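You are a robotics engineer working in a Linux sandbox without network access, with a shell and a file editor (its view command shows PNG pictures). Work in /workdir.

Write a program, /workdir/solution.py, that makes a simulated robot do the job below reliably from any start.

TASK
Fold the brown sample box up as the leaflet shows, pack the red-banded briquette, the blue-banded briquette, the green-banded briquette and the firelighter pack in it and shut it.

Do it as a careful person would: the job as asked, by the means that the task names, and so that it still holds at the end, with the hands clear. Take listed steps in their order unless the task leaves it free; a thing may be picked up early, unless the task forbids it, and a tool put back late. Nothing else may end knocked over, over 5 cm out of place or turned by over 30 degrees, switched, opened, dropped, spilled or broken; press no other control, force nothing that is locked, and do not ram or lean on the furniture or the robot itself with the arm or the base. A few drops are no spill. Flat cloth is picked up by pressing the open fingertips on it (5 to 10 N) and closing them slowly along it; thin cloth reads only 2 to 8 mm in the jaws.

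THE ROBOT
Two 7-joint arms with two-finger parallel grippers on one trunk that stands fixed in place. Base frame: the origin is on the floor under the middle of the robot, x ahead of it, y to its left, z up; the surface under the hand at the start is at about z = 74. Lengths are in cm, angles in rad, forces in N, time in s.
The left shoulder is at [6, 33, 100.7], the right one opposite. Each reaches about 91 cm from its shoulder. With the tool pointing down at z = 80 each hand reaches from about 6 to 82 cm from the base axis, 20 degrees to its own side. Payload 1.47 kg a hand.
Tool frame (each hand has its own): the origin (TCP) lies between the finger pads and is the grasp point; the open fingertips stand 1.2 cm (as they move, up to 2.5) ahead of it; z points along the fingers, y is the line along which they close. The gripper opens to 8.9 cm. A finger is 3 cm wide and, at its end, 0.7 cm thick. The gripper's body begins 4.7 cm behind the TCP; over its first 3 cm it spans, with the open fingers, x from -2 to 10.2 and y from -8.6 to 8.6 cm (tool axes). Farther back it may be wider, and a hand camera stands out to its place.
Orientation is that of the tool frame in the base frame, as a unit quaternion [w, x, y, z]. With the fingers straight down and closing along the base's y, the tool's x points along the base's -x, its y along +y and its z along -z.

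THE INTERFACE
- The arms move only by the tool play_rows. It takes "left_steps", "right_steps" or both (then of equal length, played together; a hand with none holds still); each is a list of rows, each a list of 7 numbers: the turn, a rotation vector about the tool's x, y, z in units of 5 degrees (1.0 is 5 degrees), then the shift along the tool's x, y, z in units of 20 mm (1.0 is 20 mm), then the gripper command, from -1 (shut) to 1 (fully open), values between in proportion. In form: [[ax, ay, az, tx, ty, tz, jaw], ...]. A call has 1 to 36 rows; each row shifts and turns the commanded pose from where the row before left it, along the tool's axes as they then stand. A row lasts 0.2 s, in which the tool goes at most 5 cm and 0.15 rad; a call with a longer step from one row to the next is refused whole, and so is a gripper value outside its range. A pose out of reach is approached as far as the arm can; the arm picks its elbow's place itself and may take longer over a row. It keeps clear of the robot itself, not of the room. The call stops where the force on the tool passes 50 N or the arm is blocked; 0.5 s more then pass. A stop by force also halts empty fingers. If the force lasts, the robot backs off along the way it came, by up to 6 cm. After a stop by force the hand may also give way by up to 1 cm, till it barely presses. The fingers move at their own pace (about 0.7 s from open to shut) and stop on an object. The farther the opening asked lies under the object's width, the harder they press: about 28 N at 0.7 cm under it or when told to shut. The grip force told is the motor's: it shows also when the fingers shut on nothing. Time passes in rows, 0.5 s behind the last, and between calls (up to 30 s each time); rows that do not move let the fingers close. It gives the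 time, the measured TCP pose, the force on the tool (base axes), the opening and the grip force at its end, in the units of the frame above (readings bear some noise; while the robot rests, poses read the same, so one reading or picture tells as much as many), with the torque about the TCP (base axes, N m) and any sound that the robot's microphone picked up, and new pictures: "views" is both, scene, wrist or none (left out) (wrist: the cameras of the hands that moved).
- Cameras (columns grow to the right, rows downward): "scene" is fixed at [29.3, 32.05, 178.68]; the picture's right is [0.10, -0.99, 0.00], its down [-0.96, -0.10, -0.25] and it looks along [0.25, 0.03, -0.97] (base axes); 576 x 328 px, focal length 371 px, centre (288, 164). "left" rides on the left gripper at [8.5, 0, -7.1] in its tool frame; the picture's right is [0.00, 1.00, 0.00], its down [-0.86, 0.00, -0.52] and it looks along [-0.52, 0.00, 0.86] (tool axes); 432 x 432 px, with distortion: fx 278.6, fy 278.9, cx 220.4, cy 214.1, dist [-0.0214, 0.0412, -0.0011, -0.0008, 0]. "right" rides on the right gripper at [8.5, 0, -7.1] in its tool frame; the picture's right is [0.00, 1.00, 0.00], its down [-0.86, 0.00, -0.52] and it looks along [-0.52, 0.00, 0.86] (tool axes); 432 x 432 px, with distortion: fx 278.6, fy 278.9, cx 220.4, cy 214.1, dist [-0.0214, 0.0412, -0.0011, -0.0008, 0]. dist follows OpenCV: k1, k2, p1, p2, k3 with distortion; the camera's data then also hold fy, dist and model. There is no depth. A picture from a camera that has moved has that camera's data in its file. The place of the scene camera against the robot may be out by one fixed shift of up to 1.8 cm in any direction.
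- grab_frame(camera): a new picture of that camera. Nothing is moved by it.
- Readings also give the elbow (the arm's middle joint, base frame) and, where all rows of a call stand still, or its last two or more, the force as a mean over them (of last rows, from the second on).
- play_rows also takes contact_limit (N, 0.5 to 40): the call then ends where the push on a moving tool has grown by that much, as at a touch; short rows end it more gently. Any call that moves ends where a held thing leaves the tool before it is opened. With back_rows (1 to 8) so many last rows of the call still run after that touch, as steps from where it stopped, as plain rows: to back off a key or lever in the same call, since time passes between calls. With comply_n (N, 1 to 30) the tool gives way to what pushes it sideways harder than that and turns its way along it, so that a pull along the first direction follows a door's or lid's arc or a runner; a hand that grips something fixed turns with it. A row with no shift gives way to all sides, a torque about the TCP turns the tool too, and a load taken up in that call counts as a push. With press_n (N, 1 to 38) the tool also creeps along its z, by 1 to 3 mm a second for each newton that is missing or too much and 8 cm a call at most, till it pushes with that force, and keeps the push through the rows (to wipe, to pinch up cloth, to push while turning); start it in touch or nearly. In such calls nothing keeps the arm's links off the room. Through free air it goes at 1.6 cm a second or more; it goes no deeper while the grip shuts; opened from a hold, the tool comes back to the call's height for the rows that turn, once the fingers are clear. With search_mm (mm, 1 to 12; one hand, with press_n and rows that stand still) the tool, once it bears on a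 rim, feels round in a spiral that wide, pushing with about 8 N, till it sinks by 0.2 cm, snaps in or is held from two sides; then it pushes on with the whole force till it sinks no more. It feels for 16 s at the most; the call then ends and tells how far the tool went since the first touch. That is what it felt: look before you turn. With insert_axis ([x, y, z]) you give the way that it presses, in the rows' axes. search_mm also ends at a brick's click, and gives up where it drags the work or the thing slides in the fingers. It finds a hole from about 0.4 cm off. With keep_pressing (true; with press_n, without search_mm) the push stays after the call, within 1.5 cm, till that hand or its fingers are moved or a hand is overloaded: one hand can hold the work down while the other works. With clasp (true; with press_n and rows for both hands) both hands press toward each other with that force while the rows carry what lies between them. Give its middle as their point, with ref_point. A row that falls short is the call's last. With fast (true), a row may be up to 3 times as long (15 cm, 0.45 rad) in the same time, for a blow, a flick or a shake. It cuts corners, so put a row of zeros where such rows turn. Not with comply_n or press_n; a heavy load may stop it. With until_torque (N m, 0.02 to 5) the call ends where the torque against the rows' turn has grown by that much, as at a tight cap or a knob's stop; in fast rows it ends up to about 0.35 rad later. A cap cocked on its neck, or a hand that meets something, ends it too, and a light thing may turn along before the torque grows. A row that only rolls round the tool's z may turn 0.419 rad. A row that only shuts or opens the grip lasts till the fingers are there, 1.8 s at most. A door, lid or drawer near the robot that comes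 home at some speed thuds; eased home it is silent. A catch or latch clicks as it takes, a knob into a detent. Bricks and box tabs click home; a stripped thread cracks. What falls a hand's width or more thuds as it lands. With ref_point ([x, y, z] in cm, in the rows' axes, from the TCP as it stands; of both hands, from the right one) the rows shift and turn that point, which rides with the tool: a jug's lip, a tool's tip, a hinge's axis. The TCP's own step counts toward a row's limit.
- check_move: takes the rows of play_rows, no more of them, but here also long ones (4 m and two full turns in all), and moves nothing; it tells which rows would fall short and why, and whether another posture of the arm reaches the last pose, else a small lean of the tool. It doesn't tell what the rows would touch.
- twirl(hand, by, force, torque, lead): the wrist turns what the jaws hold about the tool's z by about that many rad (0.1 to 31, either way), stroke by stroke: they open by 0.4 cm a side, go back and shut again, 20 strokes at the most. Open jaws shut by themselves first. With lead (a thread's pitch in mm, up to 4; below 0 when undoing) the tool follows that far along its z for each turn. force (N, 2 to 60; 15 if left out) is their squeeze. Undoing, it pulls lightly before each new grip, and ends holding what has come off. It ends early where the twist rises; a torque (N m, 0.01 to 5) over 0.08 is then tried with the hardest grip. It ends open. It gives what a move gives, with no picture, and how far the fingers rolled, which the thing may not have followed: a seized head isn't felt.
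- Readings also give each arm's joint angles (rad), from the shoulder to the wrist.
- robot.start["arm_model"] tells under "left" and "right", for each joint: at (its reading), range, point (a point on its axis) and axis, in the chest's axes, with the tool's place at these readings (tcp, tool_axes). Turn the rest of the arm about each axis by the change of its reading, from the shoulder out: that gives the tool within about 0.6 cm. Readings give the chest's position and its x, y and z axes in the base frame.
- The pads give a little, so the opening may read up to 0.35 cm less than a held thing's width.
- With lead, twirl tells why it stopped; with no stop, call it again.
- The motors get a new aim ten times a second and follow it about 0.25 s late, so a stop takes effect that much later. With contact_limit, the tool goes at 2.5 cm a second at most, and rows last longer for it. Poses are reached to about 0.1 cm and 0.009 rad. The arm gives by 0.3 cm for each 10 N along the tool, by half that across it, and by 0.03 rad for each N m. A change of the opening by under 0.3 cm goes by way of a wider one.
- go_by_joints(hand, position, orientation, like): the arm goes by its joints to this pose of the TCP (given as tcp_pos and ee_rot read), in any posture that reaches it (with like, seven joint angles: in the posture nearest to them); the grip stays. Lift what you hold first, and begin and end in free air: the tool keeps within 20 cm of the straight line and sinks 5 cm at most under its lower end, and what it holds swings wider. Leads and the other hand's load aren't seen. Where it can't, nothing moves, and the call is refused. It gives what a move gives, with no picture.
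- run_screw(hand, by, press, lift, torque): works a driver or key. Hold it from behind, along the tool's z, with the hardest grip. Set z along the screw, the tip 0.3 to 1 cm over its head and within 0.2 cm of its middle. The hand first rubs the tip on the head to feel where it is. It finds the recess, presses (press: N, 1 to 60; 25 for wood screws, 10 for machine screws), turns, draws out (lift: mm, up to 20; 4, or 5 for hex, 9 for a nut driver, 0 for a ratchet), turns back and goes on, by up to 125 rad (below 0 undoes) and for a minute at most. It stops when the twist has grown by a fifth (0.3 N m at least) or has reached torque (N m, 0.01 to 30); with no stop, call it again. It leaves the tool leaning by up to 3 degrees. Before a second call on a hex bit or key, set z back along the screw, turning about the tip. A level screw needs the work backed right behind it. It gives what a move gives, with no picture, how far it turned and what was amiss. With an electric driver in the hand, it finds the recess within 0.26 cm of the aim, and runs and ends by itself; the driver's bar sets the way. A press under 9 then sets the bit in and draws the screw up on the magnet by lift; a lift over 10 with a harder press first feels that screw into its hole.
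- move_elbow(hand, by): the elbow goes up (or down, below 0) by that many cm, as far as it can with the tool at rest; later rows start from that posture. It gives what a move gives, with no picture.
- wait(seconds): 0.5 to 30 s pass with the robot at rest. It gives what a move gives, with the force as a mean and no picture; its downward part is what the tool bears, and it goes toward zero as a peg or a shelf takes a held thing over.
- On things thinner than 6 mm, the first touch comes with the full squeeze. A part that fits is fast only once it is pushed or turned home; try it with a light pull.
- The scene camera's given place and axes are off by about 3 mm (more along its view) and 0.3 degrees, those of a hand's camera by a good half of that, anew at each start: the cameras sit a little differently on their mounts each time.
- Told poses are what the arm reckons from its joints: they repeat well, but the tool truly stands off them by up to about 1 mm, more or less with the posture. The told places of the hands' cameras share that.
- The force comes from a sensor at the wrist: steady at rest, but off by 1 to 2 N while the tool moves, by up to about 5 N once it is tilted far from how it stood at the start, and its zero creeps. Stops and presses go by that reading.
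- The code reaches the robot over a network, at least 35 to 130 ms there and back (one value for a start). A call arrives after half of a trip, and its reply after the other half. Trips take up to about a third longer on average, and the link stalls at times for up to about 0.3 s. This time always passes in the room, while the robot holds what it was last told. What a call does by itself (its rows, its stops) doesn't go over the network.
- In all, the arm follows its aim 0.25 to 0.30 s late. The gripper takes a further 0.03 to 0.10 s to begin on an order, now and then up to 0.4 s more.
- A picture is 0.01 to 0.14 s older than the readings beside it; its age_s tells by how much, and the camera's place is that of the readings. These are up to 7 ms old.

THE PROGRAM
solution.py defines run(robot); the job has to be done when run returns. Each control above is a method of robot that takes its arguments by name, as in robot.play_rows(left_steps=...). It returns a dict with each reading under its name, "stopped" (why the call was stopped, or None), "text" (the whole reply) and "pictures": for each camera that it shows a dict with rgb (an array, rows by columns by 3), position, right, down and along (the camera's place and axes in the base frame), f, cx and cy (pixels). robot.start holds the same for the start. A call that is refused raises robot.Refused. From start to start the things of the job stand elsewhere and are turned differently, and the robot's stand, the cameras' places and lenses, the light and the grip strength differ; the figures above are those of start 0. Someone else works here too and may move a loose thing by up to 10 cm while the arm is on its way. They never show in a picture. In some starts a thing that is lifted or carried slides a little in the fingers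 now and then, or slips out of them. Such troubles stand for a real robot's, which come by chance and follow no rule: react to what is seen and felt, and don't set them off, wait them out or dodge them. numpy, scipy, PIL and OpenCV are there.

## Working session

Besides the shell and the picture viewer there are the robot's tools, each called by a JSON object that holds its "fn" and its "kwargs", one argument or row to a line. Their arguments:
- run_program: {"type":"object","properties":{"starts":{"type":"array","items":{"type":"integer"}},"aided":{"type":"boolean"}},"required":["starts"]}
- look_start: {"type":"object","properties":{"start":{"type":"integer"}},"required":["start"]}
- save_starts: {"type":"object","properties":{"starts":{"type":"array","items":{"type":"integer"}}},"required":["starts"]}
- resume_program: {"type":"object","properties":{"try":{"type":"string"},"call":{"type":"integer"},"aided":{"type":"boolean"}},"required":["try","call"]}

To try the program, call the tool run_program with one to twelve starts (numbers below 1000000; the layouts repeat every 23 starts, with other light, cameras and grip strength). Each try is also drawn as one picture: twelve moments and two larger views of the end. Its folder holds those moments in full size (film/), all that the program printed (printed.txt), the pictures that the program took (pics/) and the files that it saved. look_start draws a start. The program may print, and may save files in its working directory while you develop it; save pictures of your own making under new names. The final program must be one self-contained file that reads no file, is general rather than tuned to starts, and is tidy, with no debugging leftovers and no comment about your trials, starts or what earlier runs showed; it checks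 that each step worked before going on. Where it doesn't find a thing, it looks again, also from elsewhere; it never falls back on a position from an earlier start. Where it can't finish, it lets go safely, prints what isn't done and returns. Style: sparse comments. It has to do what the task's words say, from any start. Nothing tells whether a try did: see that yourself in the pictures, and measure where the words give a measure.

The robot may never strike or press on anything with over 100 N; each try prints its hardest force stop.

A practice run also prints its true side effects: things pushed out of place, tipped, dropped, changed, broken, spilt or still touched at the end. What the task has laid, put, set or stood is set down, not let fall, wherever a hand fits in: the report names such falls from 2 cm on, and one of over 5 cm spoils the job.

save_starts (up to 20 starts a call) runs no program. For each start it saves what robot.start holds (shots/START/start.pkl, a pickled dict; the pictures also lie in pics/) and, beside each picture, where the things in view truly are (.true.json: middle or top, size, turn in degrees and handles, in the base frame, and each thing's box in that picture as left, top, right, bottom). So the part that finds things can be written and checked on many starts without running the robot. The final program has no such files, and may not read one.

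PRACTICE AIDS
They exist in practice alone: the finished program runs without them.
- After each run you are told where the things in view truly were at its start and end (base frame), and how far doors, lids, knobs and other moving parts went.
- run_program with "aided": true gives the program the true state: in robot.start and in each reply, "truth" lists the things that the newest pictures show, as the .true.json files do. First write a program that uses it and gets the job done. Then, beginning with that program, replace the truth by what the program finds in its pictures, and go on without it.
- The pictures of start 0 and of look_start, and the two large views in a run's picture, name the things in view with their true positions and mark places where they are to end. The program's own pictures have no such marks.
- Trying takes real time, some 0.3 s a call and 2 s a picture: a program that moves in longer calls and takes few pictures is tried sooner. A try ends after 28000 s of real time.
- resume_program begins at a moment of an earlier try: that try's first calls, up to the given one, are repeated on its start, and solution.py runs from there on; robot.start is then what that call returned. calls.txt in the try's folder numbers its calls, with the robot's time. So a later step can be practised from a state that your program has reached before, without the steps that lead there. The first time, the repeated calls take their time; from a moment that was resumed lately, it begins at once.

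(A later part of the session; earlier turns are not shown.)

```bash
cd /workdir && cat src/a_core.py
```

```text
import re

import cv2
import numpy as np
from scipy import ndimage, optimize
from scipy.spatial.transform import Rotation

HANDS = ("left", "right")
SHOULDER = {"left": np.array([6.0, 33.0]), "right": np.array([6.0, -33.0])}
TABLE = 74.0
OPEN = 8.9
CARD = 0.3
UP = np.array([0.0, 0.0, 1.0])


class Trouble(Exception):
    """A step that did not work out."""


def vec(*values):
    return np.array(values, float)


def unit(v):
    v = np.asarray(v, float)
    return v / np.linalg.norm(v)


def sin(deg):
    return np.sin(np.radians(deg))


def cos(deg):
    return np.cos(np.radians(deg))


def wrap(deg, period=360.0):
    return (deg + period / 2) % period - period / 2


def heading(v):
    return float(np.degrees(np.arctan2(v[1], v[0])))


def turn(axis, deg):
    return Rotation.from_rotvec(unit(axis) * np.radians(deg)).as_matrix()


def axes(z, x):
    """Tool axes with the fingers along z and the camera side toward x."""
    z = unit(z)
    x = unit(np.asarray(x, float) - z * np.dot(x, z))
    return np.column_stack([x, np.cross(z, x), z])


def downward(yaw):
    return axes(-UP, (cos(yaw), sin(yaw), 0))


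def tip_reach(width):
    """How far the fingertips stand ahead of the TCP at this opening."""
    return np.sqrt(5.5 ** 2 - (width / 2 - 0.85) ** 2) - 2.98


class Place:
    """A level frame on the table: u across, v along, z up from the table top."""

    def __init__(self, x, y, yaw):
        self.origin, self.yaw, self.R = vec(x, y, TABLE), float(yaw), turn(UP, yaw)

    def point(self, *p):
        return self.origin + self.R @ np.ravel(p)

    def points(self, many):
        return self.origin + many @ self.R.T

    def way(self, *d):
        return self.R @ np.ravel(d)

    def local(self, p):
        return (np.asarray(p) - self.origin) @ self.R

    def tool(self, z, x):
        return axes(self.way(z), self.way(x))

    def pose(self, where, R, on_tool=(0, 0, 0), width=None):
        """The waypoint that puts a point of the tool at a place in this frame."""
        return self.point(where) - R @ np.asarray(on_tool, float), R, width


class Arms:
    """Turns waypoints into rows and keeps track of the commanded poses."""

    def __init__(self, robot):
        self.robot, self.last, self.heard = robot, robot.start, ""
        self.aim = {h: self.pose(h) for h in HANDS}
        self.gap = {h: float(np.clip(self.width(h), 0, OPEN)) for h in HANDS}
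        self.pressed = dict.fromkeys(HANDS, False)

    def pose(self, hand):
        w, x, y, z = self.last[hand + "_ee_rot"]
        return vec(*self.last[hand + "_tcp_pos"]), Rotation.from_quat([x, y, z, w]).as_matrix()

    def force(self, hand):
        return vec(*self.last[hand + "_ft_force"])

    def width(self, hand):
        return float(self.last[hand + "_grip_width"])

    def path(self, hand, way, step=4.0, spin=8.0):
        """One (position, axes, opening) for each row along the waypoints."""
        (p, R), gap, path = self.aim[hand], self.gap[hand], []
        for point in way:
            P = p if point[0] is None else np.asarray(point[0], float)
            Q = R if point[1] is None else point[1]
            goal = gap if len(point) < 3 or point[2] is None else point[2]
            twist = Rotation.from_matrix(R.T @ Q).as_rotvec()
            n = int(np.ceil(max(np.linalg.norm(P - p) / step, np.degrees(np.linalg.norm(twist)) / spin,
                                abs(goal - gap) / 2.5, 1) - 1e-6))
            for t in np.arange(1, n + 1) / n:
                path.append((p + (P - p) * t, R @ Rotation.from_rotvec(twist * t).as_matrix(), gap + (goal - gap) * t))
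            p, R, gap = P, Q, goal
        return path

    def rows(self, hand, path):
        (p, R), rows = self.aim[hand], []
        for P, Q, gap in path:
            twist = np.degrees(Rotation.from_matrix(R.T @ Q).as_rotvec())
            rows.append([float(a) for a in (*twist / 5, *(P - p) @ R / 2, np.clip(gap / OPEN * 2 - 1, -1, 1))])
            p, R = P, Q
        return rows

    def play(self, paths, carrying=False, **options):
        """Plays paths for one or both hands; returns why they were stopped, or None."""
        while any(paths.values()):
            n = min(36, max(map(len, paths.values())))
            part = {h: (p + [p[-1]] * n)[:n] for h, p in paths.items() if p}
            self.note(self.robot.play_rows(**{h + "_steps": self.rows(h, p) for h, p in part.items()}, **options))
            stopped = self.last["stopped"]
            row = re.search(r"row (\d+)", stopped or "")
            done = min(n, int(row[1])) if row else n
            for hand, path in part.items():
                p, R, self.gap[hand] = path[done - 1]
                miss, load = np.linalg.norm(p - self.pose(hand)[0]), np.linalg.norm(self.force(hand))
                adrift = self.last["stopped"] or "press_n" in options or (miss > 0.25 and load < 2)
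                self.aim[hand] = self.pose(hand) if adrift else (p, R)
                if not (stopped or "press_n" in options or self.pressed[hand]) and miss > 1.8 + 0.09 * load:
                    self.aim[hand] = self.pose(hand)
                    stopped = f"the {hand} hand fell {miss:.1f} cm short"
                self.pressed[hand] = "press_n" in options
            if not stopped:
                paths = {h: p[n:] for h, p in paths.items()}
            elif "held thing left" in stopped and not carrying:
                paths = {h: self.path(h, (part[h] + paths[h][n:])[done - 1:], 4.9, 8.5) for h in part}
            else:
                return stopped
        return None

    def note(self, reply):
        self.last = reply
        self.heard += reply["text"]

    def move(self, hand, *way, step=4.0, spin=8.0, **options):
        stopped = self.play({hand: self.path(hand, way, step, spin)}, **options)
        if stopped:
            raise Trouble(stopped)

    def shift(self, hand, by, width=None, **options):
        self.move(hand, (self.aim[hand][0] + by, None, width), **options)

    def rest(self, hand, rows=3, width=None, **options):
        self.move(hand, *[(None, None, self.gap[hand] if width is None else width)] * rows, **options)

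    def touch(self, hand, by, limit=3.0, step=0.2):
        """Feels along a line; tells whether something was met."""
        path = self.path(hand, [(self.aim[hand][0] + by, None)], step)
        return bool(self.play({hand: path}, contact_limit=limit))

    def joints(self, hand):
        return vec(*self.last[hand + "_joint angles"])

    def posture(self, hand, p, R):
        """Joint angles for a pose, with the elbow upright over the line from shoulder to wrist."""
        model, side = self.robot.start["arm_model"][hand], -1 if hand == "left" else 1
        chest, frame = vec(*self.last["chest position"]), np.array(self.last["chest axes"])
        bearing = heading(p[:2] - 15 * R[:2, 2] - SHOULDER[hand])
        seed = np.radians([side * bearing, 0, 0, 100, 0, 90, side * wrap(bearing - self.lean(R)[1])])

        def error(q):
            P, Q = vec(*model["tcp"]), Rotation.from_matrix(np.transpose(model["tool_axes"]))
            for axis, point, angle in list(zip(model["axis"], model["point"], q - model["at"]))[::-1]:
                spin = Rotation.from_rotvec(vec(*axis) * angle)
                P, Q = spin.apply(P - point) + point, spin * Q
            return np.r_[P - frame @ (p - chest), 20 * (Q * Rotation.from_matrix(frame @ R).inv()).as_rotvec(), q[2]]

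        low, high = np.transpose(model["range"]) + [[0.1], [-0.1]]
        return optimize.least_squares(error, np.clip(seed, low + 0.01, high - 0.01), bounds=(low, high), max_nfev=40).x

    def straighten(self, hand, p, R):
        """Goes by joints to a pose in free air, unless the arm is there in a good posture."""
        like = self.posture(hand, p, R)
        if np.abs(like - self.joints(hand)).max() > 0.45 or np.linalg.norm(p - self.pose(hand)[0]) > 1.0:
            x, y, z, w = Rotation.from_matrix(R).as_quat()
            try:
                self.note(self.robot.go_by_joints(hand=hand, position=p.tolist(), orientation=[w, x, y, z],
                                                  like=like.tolist()))
            except self.robot.Refused:
                return
            self.aim[hand] = self.pose(hand)

    @staticmethod
    def lean(R):
        """A tool's tilt from straight down, and the yaw of its camera."""
        lean = Rotation.align_vectors([R[:, 2]], [-UP])[0]
        return lean.as_rotvec(), heading(lean.inv().apply(R[:, 0]))

    def across(self, hand, P, Q):
        """Waypoints straight to a pose, rolling the way that the wrist allows."""
        p, R = self.aim[hand]
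        (lean0, yaw0), (lean1, yaw1) = self.lean(R), self.lean(Q)
        near0 = heading(p[:2] - 15 * R[:2, 2] - SHOULDER[hand])
        near0 += np.degrees(self.joints(hand)[6]) * (1 if hand == "left" else -1)
        near1 = heading(P[:2] - 15 * Q[:2, 2] - SHOULDER[hand])
        yaw0, yaw1 = near0 + wrap(yaw0 - near0), near1 + wrap(yaw1 - near1)
        angle = np.hypot(yaw1 - yaw0, np.degrees(np.linalg.norm(lean1 - lean0)))
        n = int(np.ceil(max(np.linalg.norm(P - p) / 4.5, angle / 7.8, 1)))
        return [(p + (P - p) * t, Rotation.from_rotvec(lean0 + (lean1 - lean0) * t).as_matrix()
                 @ downward(yaw0 + (yaw1 - yaw0) * t)) for t in np.arange(1, n + 1) / n]

    def travel(self, hand, goal, height=14.0, **options):
        """Up, across at no less than this height, and down to a waypoint."""
        (p, R), (P, Q), width = self.aim[hand], goal[:2], goal[2] if len(goal) > 2 else None
        if p[2] < TABLE + height - 0.1:
            self.move(hand, (vec(p[0], p[1], TABLE + height), R), **options)
        top = vec(P[0], P[1], max(P[2], TABLE + height))
        stopped = self.play({hand: self.path(hand, self.across(hand, top, Q) + [(top, Q, width)], 4.6, 8.4)}, **options)
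        if stopped and "short" not in stopped:
            raise Trouble(stopped)
        self.straighten(hand, top, Q)
        if np.linalg.norm(P - self.aim[hand][0]) > 0.05 or stopped:
            self.move(hand, (top, Q, width), (P, Q), **options)

    def picture(self, camera):
        return self.robot.grab_frame(camera=camera)["pictures"][camera]
```

```bash
cd /workdir && cat src/b_see.py && cat src/d_fold.py
```

```text
def whole(*half):
    return [*half, *[(-u, v) for u, v in reversed(half)]]


def blank_panels():
    """For each panel of the flat blank: its parent, a point of its crease, the way into it, its outline."""
    panels = {
        "base": (None, (0, 0), (0, 1), whole((10.15, -7.4), (10.15, 7.4))),
        "front wall": ("base", (0, -7.4), (0, -1), whole((10.15, -12.32), (10.15, -7.4))),
        "wall top": ("front wall", (0, -12.32), (0, -1), whole((9.85, -12.99), (9.85, -12.32))),
        "inner wall": ("wall top", (0, -12.99), (0, -1), whole((9.65, -17.6), (9.85, -12.99))),
        "back wall": ("base", (0, 7.4), (0, 1), whole((10.15, 7.4), (10.15, 12.32))),
        "lid": ("back wall", (0, 12.32), (0, 1), whole((9.68, 12.32), (9.68, 26.18))),
        "flap": ("lid", (0, 26.18), (0, 1), whole((9.05, 26.18), (8.1, 30.15))),
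    }
    for s, name in ((1, "right"), (-1, "left")):
        def sided(*outline):
            return [(s * u, v) for u, v in outline]
        side = name + " side"
        panels[side] = "base", (s * 10.15, 0), (s, 0), sided((10.15, -7.07), (15.07, -7.07), (15.07, 7.07), (10.15, 7.07))
        for e, end, length in ((-1, "front", 12.95), (1, "back", 12.6)):
            panels[f"{name} {end} ear"] = side, (0, e * 7.07), (0, e), sided(
                (10.35, e * 7.07), (14.9, e * 7.07), (14.9, e * (length - 1.9)), (13.9, e * length), (10.35, e * length))
        panels[name + " wing"] = "lid", (s * 9.68, 0), (s, 0), sided(
            (9.68, 12.8), (10.7, 13.05), (11.8, 13.9), (12.8, 15.25), (13.6, 17.5), (13.9, 19.5), (13.8, 23.8), (9.68, 25.4))
        panels[name + " tab"] = "inner wall", (0, -17.6), (0, -1), sided((3.85, -17.6), (7.25, -17.6), (7.05, -17.9), (4.05, -17.9))
    return panels


PANELS = blank_panels()
ITEMS = {"red-banded briquette": (9.5, 3.5, 3.5, "red"), "blue-banded briquette": (9.5, 3.5, 3.5, "blue"),
         "green-banded briquette": (9.5, 3.5, 3.5, "green"), "firelighter pack": (9.0, 3.6, 2.6, "yellow")}


def folded(folds):
    """For each panel the 4x4 matrix from the flat blank to its place at these crease angles."""
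    moves = {}
    for name, (parent, crease, way, _) in PANELS.items():
        move, pivot = np.eye(4), vec(*crease, CARD / 2)
        if folds.get(name):
            move[:3, :3] = turn((way[1], -way[0], 0), folds[name])
            move[:3, 3] = pivot - move[:3, :3] @ pivot
        moves[name] = moves[parent] @ move if parent else move
    return moves


def moved(move, points):
    return points @ move[:3, :3].T + move[:3, 3]


def solids(box, folds):
    """The corners of each panel in the base frame."""
    return [box.points(moved(move, vec(*[(u, v, z) for u, v in PANELS[name][3] for z in (0, CARD)])))
            for name, move in folded(folds).items()]


class Shot:
    """A picture from a hand's camera, with the robot's own parts masked."""

    def __init__(self, picture, mount):
        self.data, self.mount = picture, mount
        self.rgb = np.asarray(picture["rgb"], np.float32)
        self.clear = np.ones(self.rgb.shape[:2], bool)
        self.logs = np.log(cv2.GaussianBlur(self.rgb, (0, 0), 0.7) + 12)
        self.warmth, self.light = self.logs[..., 0] - self.logs[..., 2], self.logs.mean(2)

    def camera(self):
        """Place and axes, corrected by the mount's shift and turn."""
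        frame = vec(*[self.data[k] for k in ("right", "down", "along")])
        return self.data["position"] + self.mount[:3] @ frame, Rotation.from_rotvec(self.mount[3:]).as_matrix() @ frame

    def project(self, points):
        place, frame = self.camera()
        seen = (points - place) @ frame.T
        x, y = np.moveaxis(seen[..., :2] / np.maximum(seen[..., 2:], 0.5), -1, 0)
        k1, k2, p1, p2, k3 = self.data.get("dist", np.zeros(5))
        r = np.minimum(x * x + y * y, 1.4)
        gain = 1 + r * (k1 + r * (k2 + r * k3))
        a, b = np.clip(x, -1, 1), np.clip(y, -1, 1)
        x, y = x * gain + 2 * p1 * a * b + p2 * (r + 2 * a * a), y * gain + 2 * p2 * a * b + p1 * (r + 2 * b * b)
        return np.stack([self.data["f"] * x + self.data["cx"] - 0.5,
                         self.data.get("fy", self.data["f"]) * y + self.data["cy"] - 0.5], -1)

    def cover(self, shapes, scale=1):
        """The mask of convex shapes, each given by its corners."""
        mask = np.zeros(np.multiply(self.clear.shape, scale), np.uint8)
        for corners in shapes:
            pixels = np.clip((self.project(corners) + 0.5) * scale - 0.5, -2e4, 2e4)
            cv2.fillConvexPoly(mask, cv2.convexHull(np.int32(pixels * 8)), 1, shift=3)
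        return mask > 0

    def hide(self, shapes):
        self.clear &= ~ndimage.binary_dilation(self.cover(shapes), iterations=3)

    def read(self, image, pixels):
        """An image's values at these pixels; NaN where nothing can be seen."""
        at = np.moveaxis(pixels[..., ::-1], -1, 0)
        return ndimage.map_coordinates(np.where(self.clear, image, np.nan), at, order=1, cval=np.nan)

    def at(self, image, points):
        return self.read(image, self.project(points))


class Rim:
    """Points on the outline that the box shows in a picture, and where the picture has that outline."""

    def __init__(self, shot, box, folds, skip=()):
        self.shot, self.parts, normals = shot, {}, []
        mask = shot.cover(solids(box, folds), 2)
        for name, move in folded(folds).items():
            corners = vec(*[(u, v, 0) for u, v in PANELS[name][3]])
            flat, along = [], []
            for a, b in zip(corners, np.roll(corners, -1, 0)):
                n = max(1, int(np.linalg.norm(b - a) / 0.6))
                flat += [a + (b - a) * (k + 0.5) / n for k in range(n)]
                along += [unit(b - a) * 0.1] * n
            low, high, ahead = (shot.project(box.points(moved(move, flat + shift)))
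                                for shift in (0 * UP, CARD * UP, np.array(along)))
            normal = (ahead - low)[:, ::-1] * (1, -1)
            normal /= np.linalg.norm(normal, axis=1, keepdims=True) + 1e-9
            normal *= np.sign(np.sum(normal * (low - low.mean(0)), 1))[:, None]
            upper = np.sum((high - low) * normal, 1) > 0
            pixels = np.where(upper[:, None], high, low)
            free = np.full(len(flat), name not in skip)
            for reach in (1.2, 4):
                at = ((pixels + reach * normal + 0.5) * 2 - 0.5)[:, ::-1].T
                free &= ~ndimage.map_coordinates(mask, at, order=0, cval=0)
            self.parts[name] = (flat + CARD * upper[:, None] * UP)[free]
            normals.append(normal[free])
        self.normals = np.concatenate(normals)

    def points(self, folds):
        return np.concatenate([moved(move, self.parts[name]) for name, move in folded(folds).items()])

    def match(self, box, folds, reach):
        """Finds the nearest step from card to background across each point."""
        pixels = self.shot.project(box.points(self.points(folds)))
        steps = np.arange(-reach - 2, reach + 2.1, 0.5)
        profile = self.shot.read(self.shot.warmth, pixels[:, None] + steps[:, None] * self.normals[:, None])
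        drop, steps = profile[:, :-6] - profile[:, 6:], steps[3:-3]
        self.visible = np.isfinite(drop[:, np.abs(steps) < 1.1]).all(1)
        drop = np.nan_to_num(drop)
        best = np.argmax(np.minimum(drop, 0.45) * (1 - 0.4 * np.abs(steps) / reach), 1)
        peak = drop[np.arange(len(best)), best]
        weights = np.clip(drop - 0.5 * peak[:, None], 0, None) * (np.abs(steps - steps[best][:, None]) < 2.6) + 1e-9
        self.found = self.visible & (peak > 0.13)
        self.edges = pixels + (weights @ steps / weights.sum(1))[:, None] * self.normals

    def misses(self, box, folds):
        pixels = self.shot.project(box.points(self.points(folds)))
        return np.sum((pixels - self.edges) * self.normals, 1)[self.found]


def search_box(shots, box, folds, reach, swing, step=1.0, count=3):
    """Places within reach and swing of a guess whose outline has most card inside and least outside."""
    shifts = np.mgrid[-reach:reach + 0.1:step, -reach:reach + 0.1:step, 0:1].reshape(3, -1).T
    yaws = box.yaw + np.arange(-swing, swing + 0.1, 3 * step)
    scores = np.zeros((len(yaws), len(shifts)))
    for shot in shots:
        rim = Rim(shot, box, folds)
        points, normals = rim.points(folds)[::4], rim.normals[::4]
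        here = shot.project(box.points(points))
        out = np.stack([np.sum((shot.project(box.points(points + d)) - here) * normals, 1) for d in np.eye(3)], 1) * (1, 1, 0)
        out *= step / (np.linalg.norm(out, axis=1, keepdims=True) + 1e-9)
        for k, yaw in enumerate(yaws):
            turned = Place(*box.origin[:2], yaw)
            inner, outer = (shot.at(shot.warmth, turned.points(points + s * out) + shifts[:, None]) for s in (-1, 1))
            scores[k] += np.nansum(np.clip(inner - outer, -0.35, 0.35), 1)
    places = []
    for _ in range(count):
        k, i = np.unravel_index(np.argmax(scores), scores.shape)
        places.append(Place(*(box.origin + shifts[i])[:2], yaws[k]))
        scores[np.ix_(np.abs(wrap(yaws - yaws[k])) < 7 * step, np.linalg.norm(shifts - shifts[i], axis=1) < 3 * step)] = -np.inf
    return places


class Fit:
    """The box's place and its loose creases, fitted to the outline in some pictures."""

    def __init__(self, shots, box, folds, loose=(), mounts=(), skip=(), reaches=(12, 7, 4, 3)):
        first = np.r_[box.origin[:2], box.yaw, [folds.get(name, 0) for name in loose], np.ravel(mounts)]
        spread = np.r_[5, 5, 15, np.full(len(loose), 8.0), np.tile([0.2, 0.2, 0.25, 0.004, 0.004, 0.004], len(mounts))]
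        prior = np.r_[first[:3 + len(loose)], np.zeros(6 * len(mounts))]

        def misses(x):
            self.box, self.folds = Place(*x[:3]), {**folds, **dict(zip(loose, x[3:]))}
            for mount, values in zip(mounts, x[3 + len(loose):].reshape(-1, 6)):
                mount[:] = values
            return np.concatenate([rim.misses(self.box, self.folds) for rim in rims] + [(x - prior) / spread])

        x, rims = first, []
        for reach in reaches:
            misses(x)
            rims = [Rim(shot, self.box, self.folds, skip) for shot in shots]
            for rim in rims:
                rim.match(self.box, self.folds, reach)
            result = optimize.least_squares(misses, x, loss="cauchy", f_scale=reach / 4, x_scale=spread, max_nfev=12)
            x = result.x
        self.hits = int(np.sum(np.abs(misses(x)[:-len(x)]) < 1.2))
        self.share = self.hits / max(1, sum(rim.visible.sum() for rim in rims))
        doubt = np.sqrt(np.diag(np.linalg.pinv(result.jac.T @ result.jac)))
        self.sure = self.share > 0.45 and self.hits > 30 and doubt[:2].max() < 0.08 and doubt[2] < 0.4
        self.doubt = dict(zip(loose, doubt[3:]))


def grid(us, vs, z=0.0):
    return np.stack(np.broadcast_arrays(us[:, None], vs[None], z), -1)


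def find_corner(shots):
    """The front right corner of the grey table, from the steps in brightness at its two edges."""
    def edge(frame, across, along, flip):
        points = frame.points(grid(across, along)[..., [1, 0, 2] if flip else [0, 1, 2]])
        light = np.concatenate([shot.at(shot.light, points) for shot in shots], 1)
        rise = np.clip(light[4:] - light[:-4], 0, 0.9) ** 2
        score = np.nansum(rise, 1) / (np.isfinite(rise).sum(1) + 30)
        weights = np.clip(score - 0.7 * score.max(), 0, None) * (np.abs(across - across[np.argmax(score) + 2]) < 1)[2:-2]
        return score.max(), weights @ across[2:-2] / (weights.sum() + 1e-9)

    def corner(yaw):
        frame = Place(0, 0, yaw)
        front, x = edge(frame, np.arange(22, 52, 0.2), np.arange(5, 65, 1.0), False)
        right, y = edge(frame, np.arange(-22, 12, 0.2), np.arange(x + 1, x + 50, 1.0), True)
        return min(front, right), front + right, Place(*frame.point(x, y, 0)[:2], yaw)

    weaker, _, place = max(map(corner, np.arange(-6, 6.1, 1.0)), key=lambda found: found[1])
    return place if weaker > 0.1 else None


def find_item(shot, name, table):
    """The place of a briquette or the pack on the table, its u along the thing; None if it isn't seen whole."""
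    cell, half = 0.2, ITEMS[name][2] / 2
    ground = table.points(grid(np.arange(-3, 55, cell), np.arange(0, 85, cell), half))
    pixels = shot.project(ground)
    logs = np.stack([shot.read(shot.logs[..., k], pixels) for k in range(3)], -1)
    seen = np.isfinite(logs[..., 0])
    if seen.sum() < 2000:
        return None
    r, g, b = np.moveaxis(np.nan_to_num(logs - shot.white), -1, 0)
    yellow = ndimage.binary_opening((g - b > 0.65) & (r - g < 0.5) & (r > g), iterations=2)
    mask = {"red": (r - np.maximum(g, b) > 0.55) & (g - b < 0.3), "green": g - np.maximum(r, b) > 0.25,
            "blue": b - np.maximum(r, g) > 0.3, "yellow": yellow}[ITEMS[name][3]]
    is_pack = mask is yellow
    mask = ndimage.binary_closing(mask, iterations=4) if is_pack else ndimage.binary_opening(mask, iterations=2)
    labels, count = ndimage.label(ndimage.binary_fill_holes(mask))
    areas = ndimage.sum(labels > 0, labels, range(1, count + 1)) * cell ** 2
    if not count or not (20 < areas.max() < 90 if is_pack else 6 < areas.max() < 28):
        return None
    blob = labels == np.argmax(areas) + 1
    if not seen[ndimage.binary_dilation(blob, iterations=2)].all():
        return None
    if is_pack:
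        hull = cv2.convexHull(np.float32(ground[blob][:, :2]))
        centre, size, angle = cv2.minAreaRect(hull)
        return Place(*centre, angle if size[0] > size[1] else angle + 90)
    centre, lengths, whiteness = ground[blob].mean(0), np.arange(-5.2, 5.25, 0.1), shot.logs.min(2)
    rims = np.interp(np.abs(lengths[10:-10]), (1.55, 1.95, 2.35), (0, 1, 0))
    rims, ends = rims / rims.sum() - 1 / len(rims), np.r_[-4:-2.3:0.2, 2.4:4.1:0.2]

    def match(yaw):
        """How well the band's white rims and the flanks of the dark ends fit this direction."""
        place = Place(*centre[:2], yaw)
        _, v, z = place.local(shot.camera()[0]) - half * UP

        def surface(image, along, arc, radius):
            arc = np.arctan2(v, z) + arc
            return shot.at(image, place.points(grid(along, radius * np.sin(arc), half + radius * np.cos(arc))))

        white = surface(whiteness, lengths, np.linspace(-1, 1, 9), half)
        scores = np.correlate(np.nan_to_num(white - np.nanmean(white)).mean(1), rims, "valid")
        shift = (np.argmax(scores) - 10) * 0.1
        inner, outer = (surface(shot.light, ends + shift, vec(-1.57, 1.57), half + d) for d in (-0.3, 0.2))
        flanks = np.nan_to_num(np.clip(outer - inner, -0.4, 0.4)).mean()
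        return scores.max() + 1.5 * flanks, Place(*place.point(shift, 0, 0)[:2], yaw)

    return max(map(match, range(0, 180, 2)), key=lambda found: found[0])[1]


class Flap:
    """A panel that swings about a crease from `flat` toward `up`, pushed from behind by shut fingers."""

    def __init__(self, box, crease, flat, length, camera, up=UP):
        self.box, self.crease, self.length = box, vec(*crease), length
        self.flat, self.up, self.camera = vec(*flat), vec(*up), vec(*camera)

    def ways(self, angle):
        """Along the panel, and out of its back."""
        return self.flat * cos(angle) + self.up * sin(angle), self.flat * sin(angle) - self.up * cos(angle)

    def finger(self, angle, tilt, depth, slide=0.0, clear=0.0, width=0.0):
        """The waypoint for this angle, with the tip `depth` past the edge and `slide` toward the camera."""
        along, back = self.ways(angle)
        z = -self.up * cos(tilt) - self.flat * sin(tilt)
        ahead = self.up * sin(tilt) - self.flat * cos(tilt)
        if angle + tilt < 90:
            tip = self.length * along + CARD / 2 * back + depth * z - 1.2 * ahead
        else:
            corners = [0.6 * ahead, -0.6 * ahead, 1.2 * ahead - 1.05 * z, -1.2 * ahead - 1.05 * z]
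            tip = (self.length - depth) * along + (CARD / 2 - min(c @ back for c in corners)) * back
        where = self.crease + tip + slide * self.camera + clear * self.flat - width / 2 * ahead
        return self.box.pose(where, self.box.tool(z, self.camera), (0, 0, tip_reach(width)), width)


def ramp(x, *pairs):
    return float(np.interp(x, *zip(*pairs)))
```

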